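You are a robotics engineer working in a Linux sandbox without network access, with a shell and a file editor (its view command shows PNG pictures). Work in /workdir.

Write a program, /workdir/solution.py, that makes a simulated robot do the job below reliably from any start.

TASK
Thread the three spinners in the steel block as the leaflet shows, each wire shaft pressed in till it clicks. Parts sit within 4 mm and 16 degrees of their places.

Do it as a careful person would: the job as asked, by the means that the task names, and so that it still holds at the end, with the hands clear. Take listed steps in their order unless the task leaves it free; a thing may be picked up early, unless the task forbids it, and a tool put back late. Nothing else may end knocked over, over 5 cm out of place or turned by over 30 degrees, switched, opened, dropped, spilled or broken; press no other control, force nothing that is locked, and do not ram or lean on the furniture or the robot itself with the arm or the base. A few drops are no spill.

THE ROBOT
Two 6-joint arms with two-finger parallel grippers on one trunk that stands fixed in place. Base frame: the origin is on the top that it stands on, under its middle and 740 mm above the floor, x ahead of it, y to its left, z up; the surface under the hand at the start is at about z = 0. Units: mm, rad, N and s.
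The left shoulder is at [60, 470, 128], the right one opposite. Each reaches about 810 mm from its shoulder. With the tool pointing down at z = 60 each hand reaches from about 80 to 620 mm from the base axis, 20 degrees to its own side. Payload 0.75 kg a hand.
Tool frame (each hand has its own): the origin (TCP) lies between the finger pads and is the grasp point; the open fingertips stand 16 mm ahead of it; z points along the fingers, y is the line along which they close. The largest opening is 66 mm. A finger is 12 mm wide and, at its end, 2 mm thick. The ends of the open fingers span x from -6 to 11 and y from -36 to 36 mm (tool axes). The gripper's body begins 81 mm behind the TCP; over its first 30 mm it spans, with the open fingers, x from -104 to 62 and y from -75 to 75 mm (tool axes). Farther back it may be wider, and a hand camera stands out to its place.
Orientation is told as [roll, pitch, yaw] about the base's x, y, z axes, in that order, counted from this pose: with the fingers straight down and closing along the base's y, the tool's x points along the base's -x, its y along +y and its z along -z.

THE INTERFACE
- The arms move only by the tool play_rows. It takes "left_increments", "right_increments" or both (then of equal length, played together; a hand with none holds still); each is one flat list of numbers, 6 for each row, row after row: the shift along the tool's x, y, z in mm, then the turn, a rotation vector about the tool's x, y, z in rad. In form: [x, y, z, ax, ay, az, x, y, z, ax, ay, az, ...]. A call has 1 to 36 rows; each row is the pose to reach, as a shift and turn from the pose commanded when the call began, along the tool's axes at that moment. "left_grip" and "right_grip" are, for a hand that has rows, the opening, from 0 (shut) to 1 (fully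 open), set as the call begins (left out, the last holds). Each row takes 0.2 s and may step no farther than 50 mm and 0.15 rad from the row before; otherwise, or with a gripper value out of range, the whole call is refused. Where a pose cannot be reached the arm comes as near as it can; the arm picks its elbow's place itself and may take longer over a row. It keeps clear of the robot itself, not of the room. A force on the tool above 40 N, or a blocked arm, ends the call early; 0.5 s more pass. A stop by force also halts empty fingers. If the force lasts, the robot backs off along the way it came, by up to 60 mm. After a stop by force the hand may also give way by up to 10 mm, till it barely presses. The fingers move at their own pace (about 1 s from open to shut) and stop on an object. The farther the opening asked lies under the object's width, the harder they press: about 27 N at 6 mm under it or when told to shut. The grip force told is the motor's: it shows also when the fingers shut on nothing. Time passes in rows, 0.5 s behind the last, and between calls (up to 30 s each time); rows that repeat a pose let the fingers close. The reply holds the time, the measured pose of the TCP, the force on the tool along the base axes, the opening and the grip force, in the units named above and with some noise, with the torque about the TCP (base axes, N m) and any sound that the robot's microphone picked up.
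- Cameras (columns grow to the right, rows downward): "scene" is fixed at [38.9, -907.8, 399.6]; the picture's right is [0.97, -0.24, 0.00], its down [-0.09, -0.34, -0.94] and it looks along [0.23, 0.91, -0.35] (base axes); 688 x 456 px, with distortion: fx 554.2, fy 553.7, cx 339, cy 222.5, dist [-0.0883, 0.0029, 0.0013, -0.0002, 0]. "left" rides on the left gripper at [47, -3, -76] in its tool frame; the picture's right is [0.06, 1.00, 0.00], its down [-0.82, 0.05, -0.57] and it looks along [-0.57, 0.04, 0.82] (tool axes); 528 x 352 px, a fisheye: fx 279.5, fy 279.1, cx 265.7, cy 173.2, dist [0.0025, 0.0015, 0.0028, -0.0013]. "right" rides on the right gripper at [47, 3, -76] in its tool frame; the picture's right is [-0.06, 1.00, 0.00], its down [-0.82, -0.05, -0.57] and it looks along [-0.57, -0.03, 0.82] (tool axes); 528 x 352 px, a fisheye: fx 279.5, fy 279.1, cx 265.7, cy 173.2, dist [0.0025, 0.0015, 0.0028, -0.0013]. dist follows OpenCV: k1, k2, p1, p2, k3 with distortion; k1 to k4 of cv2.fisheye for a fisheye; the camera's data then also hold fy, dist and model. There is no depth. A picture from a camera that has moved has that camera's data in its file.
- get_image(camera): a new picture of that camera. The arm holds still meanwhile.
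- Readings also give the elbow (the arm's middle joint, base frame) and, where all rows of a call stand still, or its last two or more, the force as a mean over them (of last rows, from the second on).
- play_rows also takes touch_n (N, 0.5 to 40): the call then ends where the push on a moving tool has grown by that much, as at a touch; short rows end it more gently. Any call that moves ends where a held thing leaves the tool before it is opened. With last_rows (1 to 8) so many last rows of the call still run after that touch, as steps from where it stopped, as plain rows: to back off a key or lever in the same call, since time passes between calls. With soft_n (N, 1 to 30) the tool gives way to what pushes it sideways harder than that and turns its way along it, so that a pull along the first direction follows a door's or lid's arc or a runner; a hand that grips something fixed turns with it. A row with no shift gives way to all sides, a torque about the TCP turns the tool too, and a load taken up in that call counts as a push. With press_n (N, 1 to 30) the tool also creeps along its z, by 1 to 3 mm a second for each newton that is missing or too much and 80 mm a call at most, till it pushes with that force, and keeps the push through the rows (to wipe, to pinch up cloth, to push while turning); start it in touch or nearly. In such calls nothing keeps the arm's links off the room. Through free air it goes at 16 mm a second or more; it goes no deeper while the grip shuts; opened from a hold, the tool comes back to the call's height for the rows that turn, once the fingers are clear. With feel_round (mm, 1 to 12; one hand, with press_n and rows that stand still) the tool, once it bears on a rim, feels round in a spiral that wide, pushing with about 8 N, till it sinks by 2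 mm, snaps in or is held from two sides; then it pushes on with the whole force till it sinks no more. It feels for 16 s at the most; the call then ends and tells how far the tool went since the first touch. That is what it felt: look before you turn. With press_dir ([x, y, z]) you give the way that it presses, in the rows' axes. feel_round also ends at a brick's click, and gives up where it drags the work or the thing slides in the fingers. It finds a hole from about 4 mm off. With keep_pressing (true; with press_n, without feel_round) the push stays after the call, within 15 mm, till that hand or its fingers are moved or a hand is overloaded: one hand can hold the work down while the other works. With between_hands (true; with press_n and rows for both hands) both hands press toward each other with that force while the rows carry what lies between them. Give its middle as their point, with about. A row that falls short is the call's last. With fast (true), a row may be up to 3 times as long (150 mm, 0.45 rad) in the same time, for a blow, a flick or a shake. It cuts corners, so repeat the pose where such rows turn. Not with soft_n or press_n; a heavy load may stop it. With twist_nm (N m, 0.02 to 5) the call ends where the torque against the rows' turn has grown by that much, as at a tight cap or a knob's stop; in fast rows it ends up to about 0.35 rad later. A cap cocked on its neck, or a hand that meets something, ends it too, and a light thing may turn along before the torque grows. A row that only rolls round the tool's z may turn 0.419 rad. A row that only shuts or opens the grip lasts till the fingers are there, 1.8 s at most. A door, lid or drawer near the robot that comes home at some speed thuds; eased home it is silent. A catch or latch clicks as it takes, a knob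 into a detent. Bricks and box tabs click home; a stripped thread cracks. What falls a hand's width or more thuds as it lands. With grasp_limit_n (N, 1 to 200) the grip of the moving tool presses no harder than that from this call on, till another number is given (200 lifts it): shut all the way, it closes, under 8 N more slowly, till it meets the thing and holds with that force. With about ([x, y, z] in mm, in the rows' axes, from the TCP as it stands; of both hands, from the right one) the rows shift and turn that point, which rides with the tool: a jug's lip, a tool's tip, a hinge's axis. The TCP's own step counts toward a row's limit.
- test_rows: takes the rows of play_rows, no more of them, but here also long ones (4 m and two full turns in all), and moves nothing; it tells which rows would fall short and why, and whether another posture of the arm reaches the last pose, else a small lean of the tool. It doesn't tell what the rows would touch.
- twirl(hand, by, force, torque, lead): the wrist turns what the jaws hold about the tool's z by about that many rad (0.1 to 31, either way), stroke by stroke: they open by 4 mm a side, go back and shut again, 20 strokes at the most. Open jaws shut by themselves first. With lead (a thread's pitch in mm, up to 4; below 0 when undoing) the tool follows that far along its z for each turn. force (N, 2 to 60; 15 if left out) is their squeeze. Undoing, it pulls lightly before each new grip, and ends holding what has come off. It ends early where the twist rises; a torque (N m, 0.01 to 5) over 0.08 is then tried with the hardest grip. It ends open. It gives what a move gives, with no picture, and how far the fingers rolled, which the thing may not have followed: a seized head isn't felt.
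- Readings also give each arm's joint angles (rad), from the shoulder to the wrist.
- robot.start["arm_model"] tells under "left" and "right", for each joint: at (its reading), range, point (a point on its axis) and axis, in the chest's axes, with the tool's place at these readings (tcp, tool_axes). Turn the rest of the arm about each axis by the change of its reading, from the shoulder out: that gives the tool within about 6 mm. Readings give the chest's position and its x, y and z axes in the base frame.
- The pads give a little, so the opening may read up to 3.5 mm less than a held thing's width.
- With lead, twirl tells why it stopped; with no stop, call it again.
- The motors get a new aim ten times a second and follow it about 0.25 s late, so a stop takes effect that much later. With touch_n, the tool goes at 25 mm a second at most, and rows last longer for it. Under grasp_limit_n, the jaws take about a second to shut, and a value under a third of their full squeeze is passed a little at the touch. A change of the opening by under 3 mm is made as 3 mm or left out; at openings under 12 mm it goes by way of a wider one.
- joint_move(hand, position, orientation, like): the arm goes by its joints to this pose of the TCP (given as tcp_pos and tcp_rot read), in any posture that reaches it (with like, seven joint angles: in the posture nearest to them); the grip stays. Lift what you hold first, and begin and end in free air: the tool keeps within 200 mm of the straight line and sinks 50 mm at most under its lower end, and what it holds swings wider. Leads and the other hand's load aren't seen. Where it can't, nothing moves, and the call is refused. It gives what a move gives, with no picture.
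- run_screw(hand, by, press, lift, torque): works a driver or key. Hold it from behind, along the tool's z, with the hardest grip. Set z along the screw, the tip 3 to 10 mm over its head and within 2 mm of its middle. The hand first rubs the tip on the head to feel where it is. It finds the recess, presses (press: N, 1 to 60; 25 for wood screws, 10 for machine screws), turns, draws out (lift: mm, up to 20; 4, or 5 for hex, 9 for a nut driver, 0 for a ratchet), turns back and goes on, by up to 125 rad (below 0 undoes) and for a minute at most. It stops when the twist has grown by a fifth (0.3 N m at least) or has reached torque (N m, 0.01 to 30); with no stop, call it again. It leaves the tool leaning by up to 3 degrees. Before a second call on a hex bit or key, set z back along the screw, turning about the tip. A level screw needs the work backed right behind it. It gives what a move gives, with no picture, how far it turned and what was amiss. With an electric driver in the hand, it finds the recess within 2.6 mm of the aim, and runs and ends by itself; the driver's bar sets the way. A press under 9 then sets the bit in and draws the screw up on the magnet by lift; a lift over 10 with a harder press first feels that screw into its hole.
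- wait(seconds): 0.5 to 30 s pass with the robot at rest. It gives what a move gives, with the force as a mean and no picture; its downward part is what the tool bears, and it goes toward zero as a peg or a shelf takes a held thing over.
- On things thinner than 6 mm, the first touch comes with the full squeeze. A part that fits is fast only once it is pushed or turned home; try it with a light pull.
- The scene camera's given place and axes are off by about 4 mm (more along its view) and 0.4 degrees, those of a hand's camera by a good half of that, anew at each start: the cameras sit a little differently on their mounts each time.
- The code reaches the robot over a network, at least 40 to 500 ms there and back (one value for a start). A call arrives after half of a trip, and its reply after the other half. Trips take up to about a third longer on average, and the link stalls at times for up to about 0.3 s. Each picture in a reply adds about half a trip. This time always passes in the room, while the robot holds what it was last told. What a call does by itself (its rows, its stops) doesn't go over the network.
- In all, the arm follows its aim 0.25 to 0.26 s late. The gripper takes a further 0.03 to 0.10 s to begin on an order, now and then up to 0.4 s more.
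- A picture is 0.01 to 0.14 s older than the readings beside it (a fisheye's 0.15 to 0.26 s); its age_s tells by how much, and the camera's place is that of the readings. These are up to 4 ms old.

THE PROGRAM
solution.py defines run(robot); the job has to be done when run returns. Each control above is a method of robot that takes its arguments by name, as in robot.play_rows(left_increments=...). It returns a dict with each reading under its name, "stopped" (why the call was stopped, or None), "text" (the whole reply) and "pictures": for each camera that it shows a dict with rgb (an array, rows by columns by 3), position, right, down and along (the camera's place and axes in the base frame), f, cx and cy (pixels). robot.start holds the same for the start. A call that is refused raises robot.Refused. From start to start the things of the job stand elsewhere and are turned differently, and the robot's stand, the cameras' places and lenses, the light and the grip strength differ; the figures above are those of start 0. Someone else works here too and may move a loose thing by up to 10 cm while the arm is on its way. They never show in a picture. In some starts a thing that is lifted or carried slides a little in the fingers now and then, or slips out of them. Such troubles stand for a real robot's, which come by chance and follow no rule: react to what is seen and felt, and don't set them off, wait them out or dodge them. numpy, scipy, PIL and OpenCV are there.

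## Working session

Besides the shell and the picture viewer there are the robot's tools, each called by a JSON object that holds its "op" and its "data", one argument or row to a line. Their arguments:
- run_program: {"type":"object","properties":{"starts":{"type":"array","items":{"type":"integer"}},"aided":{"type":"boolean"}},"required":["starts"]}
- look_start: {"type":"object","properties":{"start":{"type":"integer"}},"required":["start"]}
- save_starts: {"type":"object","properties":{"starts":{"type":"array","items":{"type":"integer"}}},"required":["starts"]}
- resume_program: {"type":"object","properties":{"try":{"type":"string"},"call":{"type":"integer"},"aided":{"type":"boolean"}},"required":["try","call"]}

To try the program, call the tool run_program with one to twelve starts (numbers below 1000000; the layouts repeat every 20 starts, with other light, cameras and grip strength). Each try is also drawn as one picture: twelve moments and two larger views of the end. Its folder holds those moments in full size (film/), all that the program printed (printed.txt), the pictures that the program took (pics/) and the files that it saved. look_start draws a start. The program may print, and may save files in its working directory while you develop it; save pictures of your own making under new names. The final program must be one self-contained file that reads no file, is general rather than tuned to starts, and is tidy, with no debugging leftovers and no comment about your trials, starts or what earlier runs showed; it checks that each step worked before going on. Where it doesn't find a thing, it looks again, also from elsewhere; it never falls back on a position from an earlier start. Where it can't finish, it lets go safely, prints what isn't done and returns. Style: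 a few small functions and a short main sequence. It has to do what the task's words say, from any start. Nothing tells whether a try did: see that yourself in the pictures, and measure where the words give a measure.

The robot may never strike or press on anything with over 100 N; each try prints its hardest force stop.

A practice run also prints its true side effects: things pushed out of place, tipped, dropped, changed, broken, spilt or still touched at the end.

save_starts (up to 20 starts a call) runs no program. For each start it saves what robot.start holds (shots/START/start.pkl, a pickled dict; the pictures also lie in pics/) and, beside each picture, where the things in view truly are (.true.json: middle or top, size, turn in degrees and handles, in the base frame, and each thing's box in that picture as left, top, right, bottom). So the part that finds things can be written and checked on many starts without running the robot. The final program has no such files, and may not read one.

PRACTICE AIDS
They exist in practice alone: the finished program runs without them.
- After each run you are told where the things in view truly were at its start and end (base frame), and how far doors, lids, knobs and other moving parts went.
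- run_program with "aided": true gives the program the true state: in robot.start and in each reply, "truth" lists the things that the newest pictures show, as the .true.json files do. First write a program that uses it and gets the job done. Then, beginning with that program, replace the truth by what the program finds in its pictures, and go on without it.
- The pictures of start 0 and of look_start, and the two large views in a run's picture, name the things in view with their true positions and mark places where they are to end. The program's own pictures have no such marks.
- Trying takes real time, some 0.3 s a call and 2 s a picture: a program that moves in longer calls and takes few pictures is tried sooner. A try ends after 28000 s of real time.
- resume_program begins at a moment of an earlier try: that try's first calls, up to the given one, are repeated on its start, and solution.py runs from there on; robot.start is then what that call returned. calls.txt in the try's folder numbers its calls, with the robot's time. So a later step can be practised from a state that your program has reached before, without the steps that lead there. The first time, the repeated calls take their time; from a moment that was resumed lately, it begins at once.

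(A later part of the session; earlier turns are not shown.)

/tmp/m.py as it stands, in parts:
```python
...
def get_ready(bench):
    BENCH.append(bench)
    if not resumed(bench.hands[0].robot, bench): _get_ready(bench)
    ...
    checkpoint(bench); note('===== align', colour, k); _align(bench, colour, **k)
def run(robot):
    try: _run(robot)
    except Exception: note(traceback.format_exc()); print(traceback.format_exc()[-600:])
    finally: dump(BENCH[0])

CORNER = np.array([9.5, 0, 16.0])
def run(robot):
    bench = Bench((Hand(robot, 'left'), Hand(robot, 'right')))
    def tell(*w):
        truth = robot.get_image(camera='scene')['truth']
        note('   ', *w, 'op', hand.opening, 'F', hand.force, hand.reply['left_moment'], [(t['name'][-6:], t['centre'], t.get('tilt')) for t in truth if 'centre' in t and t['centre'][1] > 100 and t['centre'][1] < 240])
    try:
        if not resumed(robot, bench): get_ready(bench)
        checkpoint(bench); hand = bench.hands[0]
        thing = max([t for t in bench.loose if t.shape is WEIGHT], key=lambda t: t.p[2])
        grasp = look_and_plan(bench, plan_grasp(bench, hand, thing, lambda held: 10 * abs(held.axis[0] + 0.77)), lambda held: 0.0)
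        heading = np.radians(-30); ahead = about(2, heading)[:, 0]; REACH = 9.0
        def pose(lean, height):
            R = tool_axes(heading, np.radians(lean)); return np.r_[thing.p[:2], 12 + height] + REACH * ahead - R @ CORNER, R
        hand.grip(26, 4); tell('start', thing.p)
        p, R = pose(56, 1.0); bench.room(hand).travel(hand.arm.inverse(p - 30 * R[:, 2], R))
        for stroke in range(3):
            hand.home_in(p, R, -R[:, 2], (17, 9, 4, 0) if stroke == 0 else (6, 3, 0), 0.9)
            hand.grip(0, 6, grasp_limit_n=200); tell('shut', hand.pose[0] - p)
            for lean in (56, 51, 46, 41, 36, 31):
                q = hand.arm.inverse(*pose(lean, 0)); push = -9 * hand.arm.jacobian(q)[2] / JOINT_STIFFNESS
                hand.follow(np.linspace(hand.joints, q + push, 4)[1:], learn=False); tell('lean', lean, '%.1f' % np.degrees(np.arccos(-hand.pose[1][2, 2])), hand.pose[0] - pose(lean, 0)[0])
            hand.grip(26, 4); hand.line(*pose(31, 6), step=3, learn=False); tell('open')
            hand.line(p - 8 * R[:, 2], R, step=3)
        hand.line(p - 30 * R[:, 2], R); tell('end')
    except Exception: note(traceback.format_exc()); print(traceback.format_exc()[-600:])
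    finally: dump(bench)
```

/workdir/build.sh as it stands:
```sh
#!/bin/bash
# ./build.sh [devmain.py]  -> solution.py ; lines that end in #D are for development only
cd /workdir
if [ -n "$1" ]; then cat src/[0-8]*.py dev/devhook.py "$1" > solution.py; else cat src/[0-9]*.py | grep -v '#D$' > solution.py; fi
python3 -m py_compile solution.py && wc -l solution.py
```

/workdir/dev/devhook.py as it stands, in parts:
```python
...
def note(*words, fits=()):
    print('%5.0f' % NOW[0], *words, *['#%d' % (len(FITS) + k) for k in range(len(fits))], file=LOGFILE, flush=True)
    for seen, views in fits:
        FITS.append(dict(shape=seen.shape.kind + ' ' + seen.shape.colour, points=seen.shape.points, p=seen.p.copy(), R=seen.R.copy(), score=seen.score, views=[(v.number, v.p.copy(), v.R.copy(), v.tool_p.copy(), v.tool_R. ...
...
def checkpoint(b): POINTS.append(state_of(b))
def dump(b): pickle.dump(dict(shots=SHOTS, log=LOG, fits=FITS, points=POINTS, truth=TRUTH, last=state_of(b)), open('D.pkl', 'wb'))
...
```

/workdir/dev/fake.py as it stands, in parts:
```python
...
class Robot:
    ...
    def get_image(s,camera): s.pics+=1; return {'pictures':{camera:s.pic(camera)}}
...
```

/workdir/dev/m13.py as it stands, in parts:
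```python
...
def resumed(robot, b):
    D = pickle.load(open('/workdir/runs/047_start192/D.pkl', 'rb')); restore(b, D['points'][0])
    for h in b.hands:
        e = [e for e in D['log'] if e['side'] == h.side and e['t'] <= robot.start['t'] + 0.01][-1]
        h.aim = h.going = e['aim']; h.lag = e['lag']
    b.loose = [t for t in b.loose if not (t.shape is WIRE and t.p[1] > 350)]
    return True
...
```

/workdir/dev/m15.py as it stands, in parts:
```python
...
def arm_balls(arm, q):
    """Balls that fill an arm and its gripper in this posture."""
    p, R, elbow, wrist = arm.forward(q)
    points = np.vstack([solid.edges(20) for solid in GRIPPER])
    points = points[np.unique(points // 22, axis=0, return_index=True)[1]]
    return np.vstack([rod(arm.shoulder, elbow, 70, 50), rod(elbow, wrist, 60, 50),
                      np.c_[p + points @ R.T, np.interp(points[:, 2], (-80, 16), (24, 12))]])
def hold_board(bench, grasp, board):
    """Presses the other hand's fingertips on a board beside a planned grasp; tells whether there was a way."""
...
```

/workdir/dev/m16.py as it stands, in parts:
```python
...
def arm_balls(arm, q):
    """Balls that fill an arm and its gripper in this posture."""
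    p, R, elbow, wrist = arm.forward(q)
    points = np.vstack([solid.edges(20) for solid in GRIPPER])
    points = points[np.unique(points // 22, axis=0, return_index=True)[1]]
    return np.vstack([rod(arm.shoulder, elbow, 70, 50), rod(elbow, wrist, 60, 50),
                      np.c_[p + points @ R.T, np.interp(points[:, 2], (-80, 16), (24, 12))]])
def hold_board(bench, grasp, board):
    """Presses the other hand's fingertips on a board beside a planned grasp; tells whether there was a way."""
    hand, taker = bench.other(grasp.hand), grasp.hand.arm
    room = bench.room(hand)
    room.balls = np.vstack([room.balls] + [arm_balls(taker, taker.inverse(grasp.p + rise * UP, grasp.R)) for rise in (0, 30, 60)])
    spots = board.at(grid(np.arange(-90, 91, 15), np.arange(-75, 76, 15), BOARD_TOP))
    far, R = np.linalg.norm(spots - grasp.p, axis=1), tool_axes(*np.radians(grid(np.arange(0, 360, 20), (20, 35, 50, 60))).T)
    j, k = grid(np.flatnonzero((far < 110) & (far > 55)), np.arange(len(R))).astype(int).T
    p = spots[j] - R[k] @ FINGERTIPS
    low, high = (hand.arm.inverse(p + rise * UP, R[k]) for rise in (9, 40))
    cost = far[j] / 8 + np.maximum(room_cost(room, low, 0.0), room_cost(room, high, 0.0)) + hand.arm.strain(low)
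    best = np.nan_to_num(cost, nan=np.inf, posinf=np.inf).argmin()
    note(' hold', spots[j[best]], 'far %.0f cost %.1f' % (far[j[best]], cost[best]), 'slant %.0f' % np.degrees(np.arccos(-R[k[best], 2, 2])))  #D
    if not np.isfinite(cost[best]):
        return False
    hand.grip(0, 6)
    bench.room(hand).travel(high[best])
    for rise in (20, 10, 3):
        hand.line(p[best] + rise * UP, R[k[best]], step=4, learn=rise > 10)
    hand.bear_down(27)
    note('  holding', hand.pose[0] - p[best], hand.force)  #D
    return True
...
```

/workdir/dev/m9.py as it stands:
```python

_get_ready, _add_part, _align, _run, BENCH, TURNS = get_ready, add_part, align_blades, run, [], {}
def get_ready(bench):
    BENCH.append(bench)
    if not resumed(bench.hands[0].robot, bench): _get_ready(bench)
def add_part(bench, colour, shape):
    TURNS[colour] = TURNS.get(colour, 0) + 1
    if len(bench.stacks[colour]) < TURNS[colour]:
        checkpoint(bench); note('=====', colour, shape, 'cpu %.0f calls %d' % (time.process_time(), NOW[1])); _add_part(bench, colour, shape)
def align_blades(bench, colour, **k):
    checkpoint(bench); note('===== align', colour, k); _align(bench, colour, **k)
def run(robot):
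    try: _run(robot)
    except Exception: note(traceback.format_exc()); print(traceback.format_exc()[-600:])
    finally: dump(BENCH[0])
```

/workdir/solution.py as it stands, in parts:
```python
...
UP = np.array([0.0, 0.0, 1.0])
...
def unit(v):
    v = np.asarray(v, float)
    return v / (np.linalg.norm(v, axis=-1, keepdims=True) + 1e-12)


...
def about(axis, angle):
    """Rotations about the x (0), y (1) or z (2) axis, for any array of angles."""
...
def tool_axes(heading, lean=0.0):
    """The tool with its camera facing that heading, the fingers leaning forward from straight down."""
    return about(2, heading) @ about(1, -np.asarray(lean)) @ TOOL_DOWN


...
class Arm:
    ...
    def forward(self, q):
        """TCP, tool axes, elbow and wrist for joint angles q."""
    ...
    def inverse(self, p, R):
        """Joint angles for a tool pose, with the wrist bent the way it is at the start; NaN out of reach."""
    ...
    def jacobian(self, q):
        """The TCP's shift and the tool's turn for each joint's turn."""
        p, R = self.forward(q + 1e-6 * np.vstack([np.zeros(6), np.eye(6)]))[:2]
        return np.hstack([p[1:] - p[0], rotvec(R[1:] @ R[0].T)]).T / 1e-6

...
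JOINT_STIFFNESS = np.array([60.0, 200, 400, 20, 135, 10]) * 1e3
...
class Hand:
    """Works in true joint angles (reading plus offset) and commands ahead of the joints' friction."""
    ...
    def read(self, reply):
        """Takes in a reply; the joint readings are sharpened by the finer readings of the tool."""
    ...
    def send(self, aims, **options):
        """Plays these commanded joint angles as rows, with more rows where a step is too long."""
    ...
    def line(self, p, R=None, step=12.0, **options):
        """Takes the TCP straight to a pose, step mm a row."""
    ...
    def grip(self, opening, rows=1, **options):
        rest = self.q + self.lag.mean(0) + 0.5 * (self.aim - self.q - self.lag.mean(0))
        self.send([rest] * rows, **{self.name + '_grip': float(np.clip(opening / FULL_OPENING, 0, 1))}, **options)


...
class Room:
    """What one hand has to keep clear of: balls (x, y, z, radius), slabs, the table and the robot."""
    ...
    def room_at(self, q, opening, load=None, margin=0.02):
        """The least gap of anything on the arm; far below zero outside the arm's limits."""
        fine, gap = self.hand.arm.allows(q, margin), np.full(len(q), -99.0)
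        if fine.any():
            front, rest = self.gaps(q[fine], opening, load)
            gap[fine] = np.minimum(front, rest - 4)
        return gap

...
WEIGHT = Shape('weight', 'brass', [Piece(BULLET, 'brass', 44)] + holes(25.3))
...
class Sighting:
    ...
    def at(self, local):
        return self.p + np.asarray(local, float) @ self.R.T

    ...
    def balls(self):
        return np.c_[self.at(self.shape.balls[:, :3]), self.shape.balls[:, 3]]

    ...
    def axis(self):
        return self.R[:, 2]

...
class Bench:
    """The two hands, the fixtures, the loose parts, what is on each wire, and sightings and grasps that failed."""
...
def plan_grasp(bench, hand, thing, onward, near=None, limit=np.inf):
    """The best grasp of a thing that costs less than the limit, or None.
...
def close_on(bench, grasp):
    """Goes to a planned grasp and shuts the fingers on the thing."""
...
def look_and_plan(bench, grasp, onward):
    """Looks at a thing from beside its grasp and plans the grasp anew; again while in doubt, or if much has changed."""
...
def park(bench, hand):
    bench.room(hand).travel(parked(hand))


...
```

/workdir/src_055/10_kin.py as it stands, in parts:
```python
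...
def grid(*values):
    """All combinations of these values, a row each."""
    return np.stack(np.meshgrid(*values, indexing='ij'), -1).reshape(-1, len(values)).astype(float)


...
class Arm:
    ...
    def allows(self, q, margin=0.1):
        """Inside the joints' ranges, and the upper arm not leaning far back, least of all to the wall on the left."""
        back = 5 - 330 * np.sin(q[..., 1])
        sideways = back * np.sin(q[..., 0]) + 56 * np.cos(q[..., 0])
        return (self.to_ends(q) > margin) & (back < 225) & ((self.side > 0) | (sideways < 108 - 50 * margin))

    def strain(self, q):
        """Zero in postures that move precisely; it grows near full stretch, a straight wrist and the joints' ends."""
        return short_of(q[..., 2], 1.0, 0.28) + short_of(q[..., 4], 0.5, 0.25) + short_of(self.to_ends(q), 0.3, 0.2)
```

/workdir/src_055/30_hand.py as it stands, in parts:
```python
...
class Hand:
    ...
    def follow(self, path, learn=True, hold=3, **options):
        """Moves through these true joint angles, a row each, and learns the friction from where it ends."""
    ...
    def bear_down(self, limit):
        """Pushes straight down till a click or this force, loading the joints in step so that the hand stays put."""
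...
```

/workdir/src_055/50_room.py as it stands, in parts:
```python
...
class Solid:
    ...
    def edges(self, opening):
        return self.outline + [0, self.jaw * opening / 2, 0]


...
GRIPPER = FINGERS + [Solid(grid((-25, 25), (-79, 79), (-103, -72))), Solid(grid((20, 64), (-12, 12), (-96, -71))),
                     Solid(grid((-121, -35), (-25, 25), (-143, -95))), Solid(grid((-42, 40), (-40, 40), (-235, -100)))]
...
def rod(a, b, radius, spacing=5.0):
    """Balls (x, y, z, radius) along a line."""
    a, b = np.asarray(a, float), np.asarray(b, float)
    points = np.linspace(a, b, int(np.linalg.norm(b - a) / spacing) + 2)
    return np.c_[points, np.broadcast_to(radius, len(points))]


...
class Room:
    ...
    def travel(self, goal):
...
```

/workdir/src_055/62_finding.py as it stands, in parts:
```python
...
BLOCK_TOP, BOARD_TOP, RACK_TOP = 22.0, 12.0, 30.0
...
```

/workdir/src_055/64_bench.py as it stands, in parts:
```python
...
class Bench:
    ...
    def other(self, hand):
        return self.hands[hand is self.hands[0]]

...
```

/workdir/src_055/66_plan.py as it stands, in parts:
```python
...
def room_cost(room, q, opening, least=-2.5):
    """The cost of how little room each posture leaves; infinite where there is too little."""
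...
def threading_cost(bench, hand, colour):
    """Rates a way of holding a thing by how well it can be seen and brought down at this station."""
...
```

```bash
cd /workdir && python3 - <<'E'
s=open('dev/m15.py').read()
head=s[:s.index('def run(robot):')]
open('dev/mhold.py','w').write(head)
open('dev/m19.py','w').write(head+'''
def run(robot):
    bench = Bench((Hand(robot, 'left'), Hand(robot, 'right')))
    def tell(*w):
        truth = robot.get_image(camera='scene')['truth']
        note('   ', *w, 'op', hand.opening, 'F', hand.force, hand.pose[0] - p, [(t['name'][-6:], t['centre'], t.get('tilt')) for t in truth if 'centre' in t and t['centre'][1] > 100 and t['centre'][1] < 240])
    try:
        if not resumed(robot, bench): get_ready(bench)
        checkpoint(bench); hand = bench.hands[0]
        thing = max([t for t in bench.loose if t.shape is WEIGHT], key=lambda t: t.p[2])
        flat = lambda held: 10 * abs(held.axis[0])
        grasp = look_and_plan(bench, plan_grasp(bench, hand, thing, flat), flat)
        board = bench.boards[-1]; pin = board.at((-70, -62, 0)); way = unit((pin - thing.p) * [1, 1, 0]); note('way', way, pin - thing.p)
        grasp.R = tool_axes(np.radians(60), 0); grasp.p = thing.p + 8 * UP - grasp.R @ (0, 0, 8)
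        note('grasp q', np.degrees(hand.arm.inverse(grasp.p, grasp.R)))
        park(bench, hand)
        assert hold_board(bench, grasp, bench.boards[-1])
        helper = bench.hands[1]
        def room(h, but=None, _room=bench.room):
            r = _room(h, but); n = len(Room(h, helper).balls); r.balls = np.vstack([arm_balls(helper.arm, helper.joints), r.balls[n:]]); return r
        bench.room = room
        turns = np.radians(np.arange(-170, 171, 10)); gaps = room(hand, thing).room_at(hand.arm.inverse(grasp.p, about(2, turns) @ grasp.R), 14)
        note('gaps', gaps)
        hand.held = close_on(bench, grasp); p, R = hand.pose; tell('shut', grasp)
        low, high = max(turns[(turns < 0) & (gaps < 1)].max(initial=-9) + 0.2, -0.9), min(turns[(turns > 0) & (gaps < 1)].min(initial=9) - 0.2, 0.9)
        note('range', np.degrees([low, high]))
        pivot = np.r_[thing.p[:2], p[2]] + 2.5 * way; J = hand.arm.jacobian(hand.joints); q0 = hand.joints; rest = hand.aim
        angles = np.interp(np.sin(np.arange(1, 37) * np.pi / 6), (-1, 0, 1), (low, 0, high)); T = about(2, angles)
        path = hand.arm.inverse(pivot + T @ (p - pivot), T @ R) - q0
        def play(aims):
            p0, R0 = hand.as_read.forward(hand.aim)[:2]; pp, RR = hand.as_read.forward(aims)[:2]
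            hand.send(aims)
        for push, pull in ((8, 0), (8, 0), (14, 3), (14, 3), (0, 14), (0, 14), (0, 14), (0, 20), (0, 20), (0, 20), (0, 20)):
            aim = rest + (push * way + pull * UP) @ J[:3] / JOINT_STIFFNESS
            play(np.vstack([aim + path, aim, aim])); tell('push', push, 'pull', pull)
            if hand.pose[0][2] > p[2] + 16: break
        hand.line(p, R, step=2, learn=False); hand.grip(26, 4); tell('end')
    except Exception: note(traceback.format_exc()); print(traceback.format_exc()[-600:])
    finally: dump(bench)
''')
E
cat dev/m9.py dev/m19.py > /tmp/m.py; ./build.sh /tmp/m.py
```

```text
2433 solution.py
```

{"op": "resume_program", "data": {
  "try": "053_start156",
  "call": 62,
  "aided": true
}}

```text
start 156: the program ran to its end; ended at 142 s after 6 calls; force stops 0; side effects: none; picture: runs/057_start156/film.png
truly, at the start (base frame, mm): steel threading block middle [289.0, -59.0, 11.0], turned 178.0 degrees; spinner skirt middle [346.0, 231.0, 36.0], turned 0.0 degrees; brass bullet weight middle [295.0, 173.0, 30.0], turned -172.0 degrees; spinner bead middle [261.0, -343.0, 26.0], turned -83.0 degrees; spinner bead middle [249.0, -252.0, 26.0], turned -83.0 degrees; spinner blade middle [431.0, -269.0, 11.0], turned -93.0 degrees; spinner bead middle [304.0, -268.0, 26.0], turned -83.0 degrees; spinner skirt middle [372.0, 172.0, 41.0], turned -89.0 degrees; brass bullet weight middle [295.0, 280.0, 25.0], turned 19.0 degrees; spinner bead middle [310.0, -314.0, 26.0], turned -83.0 degrees; spinner blade middle [273.0, -393.0, 9.0], turned 2.0 degrees; spinner bead middle [243.0, -207.0, 26.0], turned -83.0 degrees; spinner skirt middle [318.0, 400.0, 12.0], turned -35.0 degrees; brass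 bullet weight middle [384.0, 353.0, 7.0], turned -178.0 degrees; spinner bead middle [298.0, -223.0, 26.0], turned -83.0 degrees; spinner blade middle [337.0, -358.0, 11.0], turned -172.0 degrees
truly, at the end (base frame, mm): steel threading block middle [289.0, -59.0, 11.0], turned 178.0 degrees; spinner skirt middle [346.0, 231.0, 36.0], turned 0.0 degrees; brass bullet weight middle [295.0, 173.0, 30.0], turned -172.0 degrees; spinner bead middle [261.0, -343.0, 26.0], turned -83.0 degrees; spinner bead middle [249.0, -252.0, 26.0], turned -83.0 degrees; spinner blade middle [431.0, -269.0, 11.0], turned -93.0 degrees; spinner bead middle [304.0, -268.0, 26.0], turned -83.0 degrees; spinner skirt middle [372.0, 172.0, 41.0], turned -89.0 degrees; brass bullet weight middle [295.0, 280.0, 25.0], turned 19.0 degrees; spinner bead middle [310.0, -314.0, 26.0], turned -83.0 degrees; spinner blade middle [273.0, -393.0, 9.0], turned 2.0 degrees; spinner bead middle [243.0, -207.0, 26.0], turned -83.0 degrees; spinner skirt middle [318.0, 400.0, 12.0], turned -35.0 degrees; brass bullet weight middle [384.0, 353.0, 7.0], turned -178.0 degrees; spinner bead middle [298.0, -223.0, 26.0], turned -83.0 degrees; spinner blade middle [337.0, -358.0, 11.0], turned -172.0 degrees
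Traceback (most recent call last):
  File "solution.py", line 2411, in run
    assert hold_board(bench, grasp, bench.boards[-1])
           ~~~~~~~~~~^^^^^^^^^^^^^^^^^^^^^^^^^^^^^^^^
AssertionError
```

```bash
cd /workdir; cut -c1-300 $(ls -d runs/057*)/log.txt
```

```text
  128 resumed 128.0 128.0
  137   sharpen brass weight score 0.46 match 0.50 moved [0.2 0.7 1.8] turned 1.3 tilt 0.1 low 17.7 #0
  137   replanned left brass weight at [306.6 170.4  17.7] tilt 0 cost 0.2 w14 op27 lean -0 slant 0 pad [0.0 8.0]
  137 way [ 0.5 -0.9 -0.0] [  1.6  -2.9 -17.7]
  137 grasp q [ 50.4  15.7 108.1   0.2  56.3 110.3]
  142  hold [287.8 229.5  12.0] far 66 cost nan slant 20
  142 Traceback (most recent call last):
  File "solution.py", line 2411, in run
    assert hold_board(bench, grasp, bench.boards[-1])
           ~~~~~~~~~~^^^^^^^^^^^^^^^^^^^^^^^^^^^^^^^^
AssertionError
```

```bash
cd /workdir && cat > dev/mhold.py <<'E'

FINGERTIPS = np.array([2.25, 0, 16])
def arm_balls(arm, q):
    """Balls that fill an arm and its gripper in this posture."""
    p, R, elbow, wrist = arm.forward(q)
    points = np.vstack([solid.edges(20) for solid in GRIPPER])
    points = points[np.unique(points // 22, axis=0, return_index=True)[1]]
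    return np.vstack([rod(arm.shoulder, elbow, 70, 50), rod(elbow, wrist, 60, 50),
                      np.c_[p + points @ R.T, np.interp(points[:, 2], (-80, 16), (20, 10))]])
def plan_hold(bench, grasp, board, sweep=0.6):
    hand, taker = bench.other(grasp.hand), grasp.hand.arm
    room = bench.room(hand)
    room.balls = np.vstack([room.balls] + [arm_balls(taker, taker.inverse(grasp.p + rise * UP, about(2, a) @ grasp.R)) for rise, a in ((0, 0), (40, 0), (0, sweep), (0, -sweep))])
    spots = board.at(grid(np.arange(-90, 91, 15), np.arange(-90, 91, 15), BOARD_TOP))
    far, R = np.linalg.norm(spots - grasp.p, axis=1), tool_axes(*np.radians(grid(np.arange(0, 360, 20), (35, 50, 60, 68))).T)
    j, k = grid(np.flatnonzero((far < 130) & (far > 35)), np.arange(len(R))).astype(int).T
    p = spots[j] - R[k] @ FINGERTIPS
    low, high = (hand.arm.inverse(p + rise * UP, R[k]) for rise in (9, 25))
    cost = far[j] / 8 + np.maximum(room_cost(room, low, 0.0), room_cost(room, high, 0.0)) + hand.arm.strain(low)
    cost = np.nan_to_num(cost, nan=np.inf, posinf=np.inf); best = cost.argmin()
    note(' hold', spots[j[best]], 'far %.0f cost %.1f' % (far[j[best]], cost[best]), 'slant %.0f' % np.degrees(np.arccos(-R[k[best], 2, 2])))  #D
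    return cost[best], p[best], R[k[best]]
def hold_board(bench, hand, p, R):
    hand.grip(0, 6)
    bench.room(hand).travel(hand.arm.inverse(p + 25 * UP, R))
    for rise in (20, 10, 3):
        hand.line(p + rise * UP, R, step=4, learn=rise > 10)
    hand.bear_down(30)
    note('  holding', hand.pose[0] - p, hand.force)  #D
E
python3 - <<'E'
s=open('/workdir/dev/m19.py').read()
s=s[s.index('def run(robot):'):]
a=s.index("        grasp.R = tool_axes"); b=s.index("        helper = ")
s=s[:a]+'''        park(bench, hand); plans = []
        for heading in range(-180, 180, 30):
            grasp.R = tool_axes(np.radians(heading), 0); grasp.p = thing.p + 8 * UP - grasp.R @ (0, 0, 8)
            q = hand.arm.inverse(grasp.p, about(2, [-0.7, 0, 0.7]) @ grasp.R)
            if hand.arm.allows(q).all() and abs(np.diff(q, axis=0)).max() < 1:
                note('heading', heading); plans.append((*plan_hold(bench, grasp, board), grasp.p, grasp.R))
        cost, hp, hR, grasp.p, grasp.R = min(plans, key=lambda x: x[0])
        assert np.isfinite(cost)
        hold_board(bench, bench.hands[1], hp, hR)
'''+s[b:]
open('/workdir/dev/m19.py','w').write(s)
E
cat dev/m9.py dev/mhold.py dev/m19.py > /tmp/m.py; ./build.sh /tmp/m.py
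```

```text
2435 solution.py
```

{"op": "resume_program", "data": {
  "try": "053_start156",
  "call": 62,
  "aided": true
}}

```text
start 156: the program ran to its end; ended at 290 s after 60 calls; force stops 0; side effects: ws cores is still touched; picture: runs/058_start156/film.png
truly, at the start (base frame, mm): steel threading block middle [289.0, -59.0, 11.0], turned 178.0 degrees; spinner skirt middle [346.0, 231.0, 36.0], turned 0.0 degrees; brass bullet weight middle [295.0, 173.0, 30.0], turned -172.0 degrees; spinner bead middle [261.0, -343.0, 26.0], turned -83.0 degrees; spinner bead middle [249.0, -252.0, 26.0], turned -83.0 degrees; spinner blade middle [431.0, -269.0, 11.0], turned -93.0 degrees; spinner bead middle [304.0, -268.0, 26.0], turned -83.0 degrees; spinner skirt middle [372.0, 172.0, 41.0], turned -89.0 degrees; brass bullet weight middle [295.0, 280.0, 25.0], turned 19.0 degrees; spinner bead middle [310.0, -314.0, 26.0], turned -83.0 degrees; spinner blade middle [273.0, -393.0, 9.0], turned 2.0 degrees; spinner bead middle [243.0, -207.0, 26.0], turned -83.0 degrees; spinner skirt middle [318.0, 400.0, 12.0], turned -35.0 degrees; brass bullet weight middle [384.0, 353.0, 7.0], turned -178.0 degrees; spinner bead middle [298.0, -223.0, 26.0], turned -83.0 degrees; spinner blade middle [337.0, -358.0, 11.0], turned -172.0 degrees
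truly, at the end (base frame, mm): steel threading block middle [289.0, -59.0, 11.0], turned 178.0 degrees; spinner skirt middle [347.0, 230.0, 36.0], turned 0.0 degrees; brass bullet weight middle [295.0, 171.0, 31.0], turned -135.0 degrees; spinner bead middle [261.0, -343.0, 26.0], turned -83.0 degrees; spinner bead middle [249.0, -252.0, 26.0], turned -83.0 degrees; spinner blade middle [431.0, -269.0, 11.0], turned -93.0 degrees; spinner bead middle [304.0, -268.0, 26.0], turned -83.0 degrees; spinner skirt middle [373.0, 172.0, 41.0], turned -89.0 degrees; brass bullet weight middle [296.0, 279.0, 25.0], turned 19.0 degrees; spinner bead middle [310.0, -314.0, 26.0], turned -83.0 degrees; spinner blade middle [273.0, -393.0, 9.0], turned 2.0 degrees; spinner bead middle [243.0, -207.0, 26.0], turned -83.0 degrees; spinner bead middle [298.0, -223.0, 26.0], turned -83.0 degrees; spinner blade middle [337.0, -358.0, 11.0], turned -172.0 degrees; spinner bead middle [255.0, -298.0, 26.0], turned -83.0 degrees; wire shaft middle [451.0, 298.0, 95.0], turned -89.0 degrees
```

```bash
cd /workdir; cut -c1-300 $(ls -d runs/058*)/log.txt
```

```text
  128 resumed 128.0 128.0
  137   sharpen brass weight score 0.45 match 0.49 moved [0.1 0.8 1.9] turned 1.3 tilt 0.1 low 17.8 #0
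  137   replanned left brass weight at [306.5 170.6  17.8] tilt 0 cost 0.2 w14 op27 lean 0 slant 0 pad [0.0 8.0]
  137 way [ 0.5 -0.9 -0.0] [  1.7  -3.0 -17.8]
  142 heading -150
  142  hold [423.4 140.4  12.0] far 123 cost 19.1 slant 60
  142 heading -120
  142  hold [288.4 139.5  12.0] far 42 cost inf slant 35
  142 heading -90
  142  hold [288.4 139.5  12.0] far 42 cost inf slant 35
  142 heading -60
  142  hold [288.4 139.5  12.0] far 42 cost inf slant 35
  142 heading -30
  142  hold [288.4 139.5  12.0] far 42 cost inf slant 35
  142 heading 0
  142  hold [288.4 139.5  12.0] far 42 cost inf slant 35
  142 heading 30
  142  hold [423.4 140.4  12.0] far 123 cost 17.5 slant 60
  142 heading 60
  142  hold [423.4 140.4  12.0] far 123 cost 18.0 slant 60
  160    push 4 [ 1.0  0.4 -0.1] [ 0.2 -0.3 -0.2] F [ 7.9  9.8 11.8] raw 17 False
  161    push 7 [ 0.4 -1.0 -0.1] [-0.4 -0.8  0.3] F [-5.8 -6.8 16.5] raw 19 False
  163    push 10 [ 0.7 -1.2 -0.0] [-0.5 -0.9  0.3] F [10.5 10.8 18.2] raw 24 False
  164    push 13 [ 0.3 -1.4 -0.0] [-0.5 -0.6  0.3] F [-12.3 -13.9  24.1] raw 30 False
  164   holding [ 0.8 -0.1  7.3] [-12.3 -13.9  24.1]
  164 gaps [  0.1   0.3   0.5   0.9   1.3   1.8   2.3   2.6  -6.2 -20.3 -17.7 -18.9  -9.4  -7.3   0.5   0.2   0.1   0.0   0.1   0.3   0.5   0.9   1.3   1.8   2.3   2.9   3.5 -99.0   2.3   1.7   1.3   0.8   0.5   0.2   0.1]
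  181   shut 12.5 off [ 0.5 -0.6  0.4] [ 0.2 -0.0  0.3]
  181   in hand y 0.7 #1
  181     shut left brass weight at [306.5 170.6  17.8] tilt 0 cost 0.2 w14 op27 lean 0 slant 0 pad [-0.0  7.5] op 12.5 F [-5.1  6.5 -0.3] [0.0 0.0 0.0] [(' skirt', [346.0, 231.0, 36.0], 0), ('weight', [294.0, 172.0, 30.0], 0), (' skirt', [372.0, 173.0, 41.0], 0)]
  181 range [ 1.5 -1.5]
  190     push 8 pull 0 op 12.5 F [-3.5  8.8  0.5] [-0.3 -1.6 -0.0] [(' skirt', [345.0, 230.0, 36.0], 0), ('weight', [294.0, 170.0, 30.0], 0), (' skirt', [372.0, 172.0, 41.0], 0)]
  200     push 8 pull 0 op 12.5 F [-4.0  7.6  0.9] [-0.1 -2.3 -0.2] [(' skirt', [345.0, 230.0, 36.0], 0), ('weight', [294.0, 170.0, 30.0], 0), (' skirt', [372.0, 171.0, 41.0], 0)]
  210     push 14 pull 3 op 12.5 F [-3.0  5.4 -6.9] [-1.5 -8.4 -0.1] [(' skirt', [342.0, 225.0, 36.0], 0), ('weight', [293.0, 163.0, 30.0], 1), (' skirt', [371.0, 167.0, 41.0], 0)]
  219     push 14 pull 3 op 12.5 F [ 0.4  1.3 -5.8] [-1.4 -8.7 -0.0] [(' skirt', [342.0, 224.0, 36.0], 0), ('weight', [293.0, 163.0, 30.0], 1), (' skirt', [371.0, 167.0, 41.0], 0)]
  229     push 0 pull 14 op 12.5 F [ -0.4  -2.8 -10.1] [-0.5 -3.4  0.2] [(' skirt', [345.0, 229.0, 36.0], 0), ('weight', [294.0, 169.0, 30.0], 0), (' skirt', [372.0, 171.0, 41.0], 0)]
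  238     push 0 pull 14 op 12.5 F [ 0.5 -3.2 -8.5] [-0.5 -2.5  0.4] [(' skirt', [345.0, 229.0, 36.0], 0), ('weight', [294.0, 170.0, 30.0], 0), (' skirt', [372.0, 171.0, 41.0], 0)]
  248     push 0 pull 14 op 12.5 F [ 0.6 -2.9 -7.9] [-0.4 -2.0  0.4] [(' skirt', [345.0, 230.0, 36.0], 0), ('weight', [294.0, 170.0, 30.0], 0), (' skirt', [372.0, 172.0, 41.0], 0)]
  257     push 0 pull 20 op 12.5 F [ -0.3  -0.9 -13.4] [ 0.1 -1.1  1.2] [(' skirt', [346.0, 231.0, 37.0], 0), ('weight', [295.0, 171.0, 31.0], 0), (' skirt', [372.0, 172.0, 41.0], 0)]
  267     push 0 pull 20 op 12.5 F [ -1.3   1.7 -12.9] [ 0.7 -0.8  2.3] [(' skirt', [347.0, 231.0, 37.0], 1), ('weight', [295.0, 171.0, 32.0], 0), (' skirt', [373.0, 172.0, 42.0], 0)]
  276     push 0 pull 20 op 12.5 F [ -1.2   1.0 -13.4] [ 1.1 -1.4  3.6] [(' skirt', [347.0, 230.0, 38.0], 1), ('weight', [296.0, 171.0, 34.0], 0), (' skirt', [374.0, 172.0, 42.0], 1)]
  286     push 0 pull 20 op 12.5 F [ -0.6   1.3 -13.0] [ 1.4 -1.6  4.0] [(' skirt', [347.0, 230.0, 38.0], 1), ('weight', [296.0, 171.0, 34.0], 0), (' skirt', [374.0, 172.0, 43.0], 1)]
  290     end op 25.6 F [-4.1  5.4  1.3] [ 1.1 -0.9  0.8] [(' skirt', [347.0, 230.0, 36.0], 0), ('weight', [295.0, 171.0, 31.0], 1), (' skirt', [373.0, 172.0, 41.0], 0)]
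```

```bash
cd /workdir && sed -i 's/gaps < 1)/gaps < -2)/g; s/ - 0.2, 0.9)/ - 0.2, 1.3)/' dev/m19.py && sed -i 's/range(-180, 180, 30)/(30,)/; s/for push, pull in .*/for push, pull in ((8, 0), (8, 0), (8, 6), (8, 6), (0, 14), (0, 14), (0, 14), (0, 14), (0, 18), (0, 18), (0, 18)):/' dev/m19.py && cat dev/m9.py dev/mhold.py dev/m19.py > /tmp/m.py; ./build.sh /tmp/m.py
```

```text
2435 solution.py
```

{"op": "resume_program", "data": {
  "try": "053_start156",
  "call": 62,
  "aided": true
}}

```text
start 156: the program ran to its end; ended at 408 s after 68 calls; force stops 1, the hardest at 40 N; side effects: none; picture: runs/059_start156/film.png
truly, at the start (base frame, mm): steel threading block middle [289.0, -59.0, 11.0], turned 178.0 degrees; spinner skirt middle [346.0, 231.0, 36.0], turned 0.0 degrees; brass bullet weight middle [295.0, 173.0, 30.0], turned -172.0 degrees; spinner bead middle [261.0, -343.0, 26.0], turned -83.0 degrees; spinner bead middle [249.0, -252.0, 26.0], turned -83.0 degrees; spinner blade middle [431.0, -269.0, 11.0], turned -93.0 degrees; spinner bead middle [304.0, -268.0, 26.0], turned -83.0 degrees; spinner skirt middle [372.0, 172.0, 41.0], turned -89.0 degrees; brass bullet weight middle [295.0, 280.0, 25.0], turned 19.0 degrees; spinner bead middle [310.0, -314.0, 26.0], turned -83.0 degrees; spinner blade middle [273.0, -393.0, 9.0], turned 2.0 degrees; spinner bead middle [243.0, -207.0, 26.0], turned -83.0 degrees; spinner skirt middle [318.0, 400.0, 12.0], turned -35.0 degrees; brass bullet weight middle [384.0, 353.0, 7.0], turned -178.0 degrees; spinner bead middle [298.0, -223.0, 26.0], turned -83.0 degrees; spinner blade middle [337.0, -358.0, 11.0], turned -172.0 degrees
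truly, at the end (base frame, mm): steel threading block middle [289.0, -59.0, 11.0], turned 178.0 degrees; spinner skirt middle [351.0, 228.0, 36.0], turned 0.0 degrees; brass bullet weight middle [293.0, 171.0, 25.0], turned -134.0 degrees; spinner bead middle [261.0, -343.0, 26.0], turned -83.0 degrees; spinner bead middle [249.0, -252.0, 26.0], turned -83.0 degrees; spinner blade middle [431.0, -269.0, 11.0], turned -93.0 degrees; spinner bead middle [304.0, -268.0, 26.0], turned -83.0 degrees; spinner skirt middle [377.0, 170.0, 41.0], turned -101.0 degrees; brass bullet weight middle [298.0, 276.0, 25.0], turned 20.0 degrees; spinner bead middle [310.0, -314.0, 26.0], turned -83.0 degrees; spinner blade middle [273.0, -393.0, 9.0], turned 2.0 degrees; spinner bead middle [243.0, -207.0, 26.0], turned -83.0 degrees; spinner bead middle [298.0, -223.0, 26.0], turned -83.0 degrees; spinner blade middle [337.0, -358.0, 11.0], turned -172.0 degrees; spinner bead middle [255.0, -298.0, 26.0], turned -83.0 degrees; wire shaft middle [451.0, 297.0, 95.0], turned -87.0 degrees
```

```bash
cd /workdir; cut -c1-300 $(ls -d runs/059*)/log.txt | tail -22
```

```text
  160    push 10 [ 0.8 -1.0 -0.1] [-0.4 -0.7  0.1] F [-1.1 -0.5 17.4] raw 17 False
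  161    push 13 [ 0.3 -1.3 -0.1] [-0.4 -0.9  0.4] F [ 8.0  8.0 21.1] raw 24 False
  163    push 16 [ 0.4 -1.2 -0.1] [-0.4 -0.9  0.3] F [ 6.3  7.4 25.9] raw 28 False
  164    push 19 [ 0.4 -1.3 -0.2] [-0.5 -0.6  0.1] F [ 2.5  2.2 30.2] raw 30 False
  164   holding [ 0.0 -0.6  7.1] [ 2.5  2.2 30.2]
  164 gaps [  0.1   0.3   0.5   0.9   1.3   1.8   2.1   2.1  -6.1 -20.1 -17.5 -18.8  -9.2  -7.1   0.5   0.3   0.1   0.0   0.1   0.3   0.5   0.9   1.3   1.8   2.3   2.9   3.5 -99.0   2.3   1.8   1.3   0.9   0.5   0.3   0.1]
  177   shut 12.5 off [-0.5 -0.8  1.2] [ 0.2 -0.2  0.3]
  177   in hand y 0.8 #1
  177     shut left brass weight at [306.5 170.6  17.6] tilt 0 cost 0.2 w14 op27 lean 0 slant 0 pad [-0.0  7.5] op 12.5 F [-2.3  2.6  3.2] [0.0 0.0 0.0] [(' skirt', [346.0, 231.0, 36.0], 0), ('weight', [294.0, 172.0, 30.0], 0), (' skirt', [372.0, 173.0, 41.0], 0)]
  177 range [-28.5  74.5]
  200     push 8 pull 0 op 12.5 F [2.2 2.3 5.1] [-0.0 -2.4 -0.5] [(' skirt', [345.0, 229.0, 36.0], 0), ('weight', [294.0, 170.0, 30.0], 0), (' skirt', [372.0, 171.0, 41.0], 0)]
  222     push 8 pull 0 op 12.5 F [-0.1  1.2  1.5] [-0.3 -3.1 -0.3] [(' skirt', [345.0, 228.0, 36.0], 0), ('weight', [294.0, 169.0, 30.0], 0), (' skirt', [372.0, 170.0, 41.0], 0)]
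  244    >> stopped in row 30 (right hand): the force on the tool passed its limit at 40 N (the readings are from after the stop); the commanded pose is now the measured one
  246     push 8 pull 6 op 12.5 F [ 4.9 -4.9 -8.3] [-0.5 -5.1  0.8] [(' skirt', [345.0, 226.0, 36.0], 0), ('weight', [294.0, 167.0, 31.0], 1), (' skirt', [372.0, 169.0, 41.0], 0)]
  268     push 8 pull 6 op 12.5 F [ 3.5 -4.5 -6.8] [ 1.0 -8.1  4.8] [(' skirt', [346.0, 224.0, 38.0], 1), ('weight', [295.0, 163.0, 35.0], 2), (' skirt', [374.0, 166.0, 43.0], 1)]
  290     push 0 pull 14 op 12.5 F [ 6.7 -5.6 -4.1] [ 3.4 -3.5  8.1] [(' skirt', [349.0, 228.0, 40.0], 2), ('weight', [298.0, 168.0, 38.0], 1), (' skirt', [377.0, 171.0, 44.0], 2)]
  312     push 0 pull 14 op 12.5 F [ 5.3 -6.5 -3.4] [ 3.7 -3.3 10.3] [(' skirt', [349.0, 228.0, 41.0], 2), ('weight', [298.0, 169.0, 40.0], 2), (' skirt', [377.0, 171.0, 45.0], 2)]
  335     push 0 pull 14 op 12.5 F [ 2.8 -1.2 -5.3] [ 4.1 -3.7 11.6] [(' skirt', [350.0, 228.0, 41.0], 2), ('weight', [298.0, 168.0, 41.0], 2), (' skirt', [377.0, 170.0, 45.0], 2)]
  357     push 0 pull 14 op 12.5 F [ 2.8 -2.6 -4.1] [ 4.2 -4.0 11.9] [(' skirt', [350.0, 228.0, 41.0], 2), ('weight', [299.0, 168.0, 42.0], 2), (' skirt', [377.0, 170.0, 45.0], 2)]
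  379     push 0 pull 18 op 12.5 F [ 2.4 -1.8 -2.7] [ 5.4 -5.5 15.3] [(' skirt', [351.0, 228.0, 36.0], 0), ('weight', [300.0, 167.0, 45.0], 3), (' skirt', [377.0, 170.0, 41.0], 1)]
  402     push 0 pull 18 op 12.5 F [ 4.6 -4.6 -2.0] [ 5.3 -6.1 16.9] [(' skirt', [351.0, 228.0, 36.0], 0), ('weight', [300.0, 166.0, 47.0], 3), (' skirt', [377.0, 170.0, 41.0], 1)]
  407     end op 26.6 F [0.0 0.2 1.1] [ 2.0 -1.9  6.3] [(' skirt', [351.0, 228.0, 36.0], 0), ('weight', [293.0, 171.0, 25.0], 0), (' skirt', [377.0, 170.0, 41.0], 1)]
```

```bash
cd /workdir; cat dev/m10.py | tail -22; cat > dev/m20.py <<'E'
MODE = 'pull'
def run(robot):
    bench = Bench((Hand(robot, 'left'), Hand(robot, 'right')))
    def tell(*w):
        truth = robot.get_image(camera='scene')['truth']
        note('   ', *w, 'op', hand.opening, 'F', hand.force, hand.pose[0] - p, [(t['name'][-6:], t['centre'], t.get('tilt')) for t in truth if 'centre' in t and t['centre'][1] > 100 and t['centre'][1] < 240])
        return [t['centre'][2] for t in truth if 'centre' in t and t['centre'][1] > 100 and t['centre'][1] < 250]
    try:
        if not resumed(robot, bench): get_ready(bench)
        checkpoint(bench); hand = bench.hands[0]
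        thing = max([t for t in bench.loose if t.shape is WEIGHT], key=lambda t: t.p[2])
        onward = threading_cost(bench, hand, 'green')
        grasp = look_and_plan(bench, plan_grasp(bench, hand, thing, onward), onward)
        board = bench.boards[-1]; pin = board.at((-70, -62, 0)); way = unit((pin - thing.p) * [1, 1, 0]); note('way', way, pin - thing.p)
        hand.held = close_on(bench, grasp); p, R = hand.pose; tell('shut', grasp)
        pivot = np.r_[pin[:2], p[2]]
        turns = np.radians(np.arange(-170, 171, 10)); T = about(2, turns)
        q = hand.arm.inverse(pivot + 6 * UP + T @ (p - pivot), T @ R)
        gaps = bench.room(hand, thing).room_at(q, 14)
        note('gaps', gaps); note('q', np.degrees(q[[9, 17, 25]]))
        low, high = max(turns[(turns < 0) & (gaps < 2)].max(initial=-9) + 0.25, -1.3), min(turns[(turns > 0) & (gaps < 2)].min(initial=9) - 0.25, 1.3)
        note('range', np.degrees([low, high]))
        angles = np.interp(np.sin(np.arange(1, 49) * np.pi / 12), (-1, 0, 1), (low, 0, high)); T = about(2, angles)
        for k in range(16):
            hand.follow(hand.arm.inverse(pivot + (8 + 0.5 * k) * UP + T @ (p - pivot), T @ R), learn=False); z = tell('round', k)
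            if k > 2 and min(z) <= 36 and z[1] > 37: break
        for rise in (15, 22, 30): hand.line(p + rise * UP, R, step=3, learn=False); tell('lift', rise)
        hand.line(p, R, step=2, learn=False); hand.grip(26, 4); tell('end')
    except Exception: note(traceback.format_exc()); print(traceback.format_exc()[-600:])
    finally: dump(bench)
E
cat dev/m9.py dev/m20.py > /tmp/m.py; ./build.sh /tmp/m.py
```

```text
def run(robot):
    bench = Bench((Hand(robot, 'left'), Hand(robot, 'right')))
    try:
        if not resumed(robot, bench): get_ready(bench)
        checkpoint(bench)
        thing = max([t for t in bench.loose if t.shape is WEIGHT], key=lambda t: t.p[2])
        coaxial = lambda held: 30 * (held.axis[2] > -0.99)
        grasp = best_grasp(bench, [thing], lambda h: coaxial)
        grasp = look_and_plan(bench, grasp, coaxial); hand = grasp.hand
        hand.held = close_on(bench, grasp)
        p, R = hand.pose; room = bench.room(hand, but=thing)
        for rise in (6, 9, 12, 15, 18, 21):
            q = hand.arm.inverse(p + rise * UP, R); hand.line(p + rise * UP, R, step=2, learn=False)
            arc = np.c_[np.tile(q[:5], (45, 1)), np.linspace(-2.9, 2.9, 45)]
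            fine = room.room_at(arc, 14) > 4; k = abs(arc[:, 5] - q[5]).argmin()
            lo, hi = k - fine[:k][::-1].cumprod().sum(), k + fine[k + 1:].cumprod().sum()
            for _ in range(2): hand.follow(np.vstack([arc[k:hi], arc[hi:lo:-1], arc[lo:k + 1]]), learn=False)
            truth = robot.get_image(camera='scene')['truth']
            note('   at', rise, lo, k, hi, hand.pose[0] - p, hand.opening, [(t['name'][-6:], t['centre'], t.get('tilt'), t.get('turn')) for t in truth if 'centre' in t and t['centre'][1] > 100 and t['centre'][1] < 240])
        hand.line(p + 35 * UP, R, step=4)
    except Exception: note(traceback.format_exc()); print(traceback.format_exc()[-600:])
    finally: dump(bench)
2393 solution.py
```

{"op": "resume_program", "data": {
  "try": "053_start156",
  "call": 62,
  "aided": true
}}

```text
start 156: the program ran to its end; ended at 384 s after 57 calls; force stops 0; side effects: none; picture: runs/060_start156/film.png
truly, at the start (base frame, mm): steel threading block middle [289.0, -59.0, 11.0], turned 178.0 degrees; spinner skirt middle [346.0, 231.0, 36.0], turned 0.0 degrees; brass bullet weight middle [295.0, 173.0, 30.0], turned -172.0 degrees; spinner bead middle [261.0, -343.0, 26.0], turned -83.0 degrees; spinner bead middle [249.0, -252.0, 26.0], turned -83.0 degrees; spinner blade middle [431.0, -269.0, 11.0], turned -93.0 degrees; spinner bead middle [304.0, -268.0, 26.0], turned -83.0 degrees; spinner skirt middle [372.0, 172.0, 41.0], turned -89.0 degrees; brass bullet weight middle [295.0, 280.0, 25.0], turned 19.0 degrees; spinner bead middle [310.0, -314.0, 26.0], turned -83.0 degrees; spinner blade middle [273.0, -393.0, 9.0], turned 2.0 degrees; spinner bead middle [243.0, -207.0, 26.0], turned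 -83.0 degrees; spinner skirt middle [318.0, 400.0, 12.0], turned -35.0 degrees; brass bullet weight middle [384.0, 353.0, 7.0], turned -178.0 degrees; spinner bead middle [298.0, -223.0, 26.0], turned -83.0 degrees; spinner blade middle [337.0, -358.0, 11.0], turned -172.0 degrees
truly, at the end (base frame, mm): steel threading block middle [289.0, -59.0, 11.0], turned 178.0 degrees; spinner skirt middle [345.0, 232.0, 36.0], turned -1.0 degrees; brass bullet weight middle [296.0, 173.0, 29.0], turned -175.0 degrees; spinner bead middle [261.0, -343.0, 26.0], turned -83.0 degrees; spinner bead middle [249.0, -252.0, 26.0], turned -83.0 degrees; spinner blade middle [431.0, -269.0, 11.0], turned -93.0 degrees; spinner bead middle [304.0, -268.0, 26.0], turned -83.0 degrees; spinner skirt middle [371.0, 173.0, 41.0], turned -89.0 degrees; brass bullet weight middle [295.0, 282.0, 25.0], turned 18.0 degrees; spinner bead middle [310.0, -314.0, 26.0], turned -83.0 degrees; spinner blade middle [273.0, -393.0, 9.0], turned 2.0 degrees; spinner bead middle [243.0, -207.0, 26.0], turned -83.0 degrees; brass bullet weight middle [384.0, 353.0, 7.0], turned -178.0 degrees; spinner bead middle [298.0, -223.0, 26.0], turned -83.0 degrees; spinner blade middle [337.0, -358.0, 11.0], turned -172.0 degrees; spinner bead middle [255.0, -298.0, 26.0], turned -83.0 degrees
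```

```bash
cd /workdir; cut -c1-300 $(ls -d runs/060*)/log.txt | tail -34
```

```text
  128 resumed 128.0 128.0
  137   sharpen brass weight score 0.45 match 0.49 moved [0.3 1.0 1.9] turned 1.2 tilt 0.1 low 17.8 #0
  137   replanned left brass weight at [306.7 170.7  17.8] tilt 0 cost 0.5 w14 op27 lean 10 slant 10 pad [2.5 8.0]
  137 way [ 0.4 -0.9 -0.0] [  1.5  -3.1 -17.8]
  150   shut 12.2 off [ 0.5 -0.3  0.1] [ 0.1  0.1 -0.0]
  150   in hand y 0.3 #1
  150     shut left brass weight at [306.7 170.7  17.8] tilt 0 cost 0.5 w14 op27 lean 10 slant 10 pad [2.5 8.0] op 12.2 F [ 1.2 -1.6  4.0] [0.0 0.0 0.0] [(' skirt', [346.0, 231.0, 36.0], 0), ('weight', [296.0, 174.0, 30.0], 0), (' skirt', [372.0, 173.0, 41.0], 0)]
  150 gaps [  2.6   2.6   2.6   2.6   2.6   2.6   2.6   2.6   2.6   2.6   2.6   2.6   2.6   2.6   2.6   2.6   2.6   2.6   2.6   2.6   2.6   2.6   2.6   2.6   2.6   2.6   2.6   2.6   2.6   2.6   2.6   2.6   2.6   2.6 -99.0]
  150 q [[ 45.1  14.6 109.0  12.2  55.2 -85.1]
 [ 51.0  10.0 115.8  -1.5  44.4   8.6]
 [ 56.0  15.6 107.4 -11.6  58.0  98.8]]
  150 range [-74.5  74.5]
  175     round 0 op 12.5 F [ 8.3 -8.8 -5.0] [0.1 2.6 0.8] [(' skirt', [347.0, 234.0, 36.0], 0), ('weight', [296.0, 176.0, 31.0], 1), (' skirt', [373.0, 175.0, 41.0], 0)]
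  199     round 1 op 12.5 F [ 8.6 -8.5 -6.0] [-0.4  1.8  1.8] [(' skirt', [346.0, 233.0, 36.0], 0), ('weight', [296.0, 176.0, 32.0], 1), (' skirt', [372.0, 175.0, 41.0], 0)]
  223     round 2 op 12.5 F [ 8.1 -8.0 -5.0] [-0.4  0.8  2.6] [(' skirt', [346.0, 232.0, 36.0], 0), ('weight', [295.0, 175.0, 33.0], 1), (' skirt', [372.0, 174.0, 41.0], 0)]
  247     round 3 op 12.5 F [ 10.0 -11.8  -5.1] [-0.6  1.4  3.4] [(' skirt', [346.0, 233.0, 36.0], 0), ('weight', [295.0, 175.0, 33.0], 1), (' skirt', [372.0, 174.0, 41.0], 0)]
  272     round 4 op 12.5 F [ 9.5 -8.8 -5.1] [0.4 1.4 4.0] [(' skirt', [347.0, 233.0, 36.0], 0), ('weight', [296.0, 175.0, 34.0], 2), (' skirt', [373.0, 174.0, 41.0], 0)]
  296     round 5 op 12.5 F [  9.6 -11.0  -5.4] [-0.3  1.3  4.6] [(' skirt', [346.0, 232.0, 36.0], 0), ('weight', [296.0, 175.0, 35.0], 1), (' skirt', [372.0, 174.0, 41.0], 0)]
  320     round 6 op 12.5 F [  9.9 -10.9  -4.9] [-0.5  1.0  5.5] [(' skirt', [346.0, 232.0, 36.0], 0), ('weight', [295.0, 175.0, 35.0], 2), (' skirt', [372.0, 174.0, 41.0], 0)]
  344     round 7 op 12.5 F [  9.4 -10.6  -4.7] [0.0 1.1 6.2] [(' skirt', [346.0, 232.0, 36.0], 0), ('weight', [296.0, 175.0, 36.0], 1), (' skirt', [372.0, 174.0, 41.0], 0)]
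  369     round 8 op 12.5 F [ 8.8 -9.6 -2.3] [-0.3  1.5  8.7] [(' skirt', [345.0, 232.0, 36.0], 0), ('weight', [295.0, 176.0, 39.0], 0), (' skirt', [371.0, 173.0, 41.0], 0)]
  371     lift 15 op 12.5 F [  0.3   1.6 -10.0] [ 0.8  0.3 11.6] [(' skirt', [345.0, 232.0, 36.0], 0), ('weight', [296.0, 174.0, 42.0], 0), (' skirt', [371.0, 173.0, 41.0], 0)]
  374     lift 22 op 12.5 F [-0.9 -0.4 -8.7] [ 0.0 -0.8 19.4] [(' skirt', [345.0, 232.0, 36.0], 0), ('weight', [296.0, 173.0, 50.0], 0), (' skirt', [371.0, 173.0, 41.0], 0)]
  377     lift 30 op 12.5 F [ 2.2 -3.1 -7.1] [ 0.6 -1.2 27.9] [(' skirt', [345.0, 232.0, 36.0], 0), ('weight', [297.0, 173.0, 58.0], 0), (' skirt', [371.0, 173.0, 41.0], 0)]
  383     end op 26.6 F [ 0.7 -1.6  2.3] [1.0 0.1 1.1] [(' skirt', [345.0, 232.0, 36.0], 0), ('weight', [296.0, 173.0, 29.0], 0), (' skirt', [371.0, 173.0, 41.0], 0)]
```

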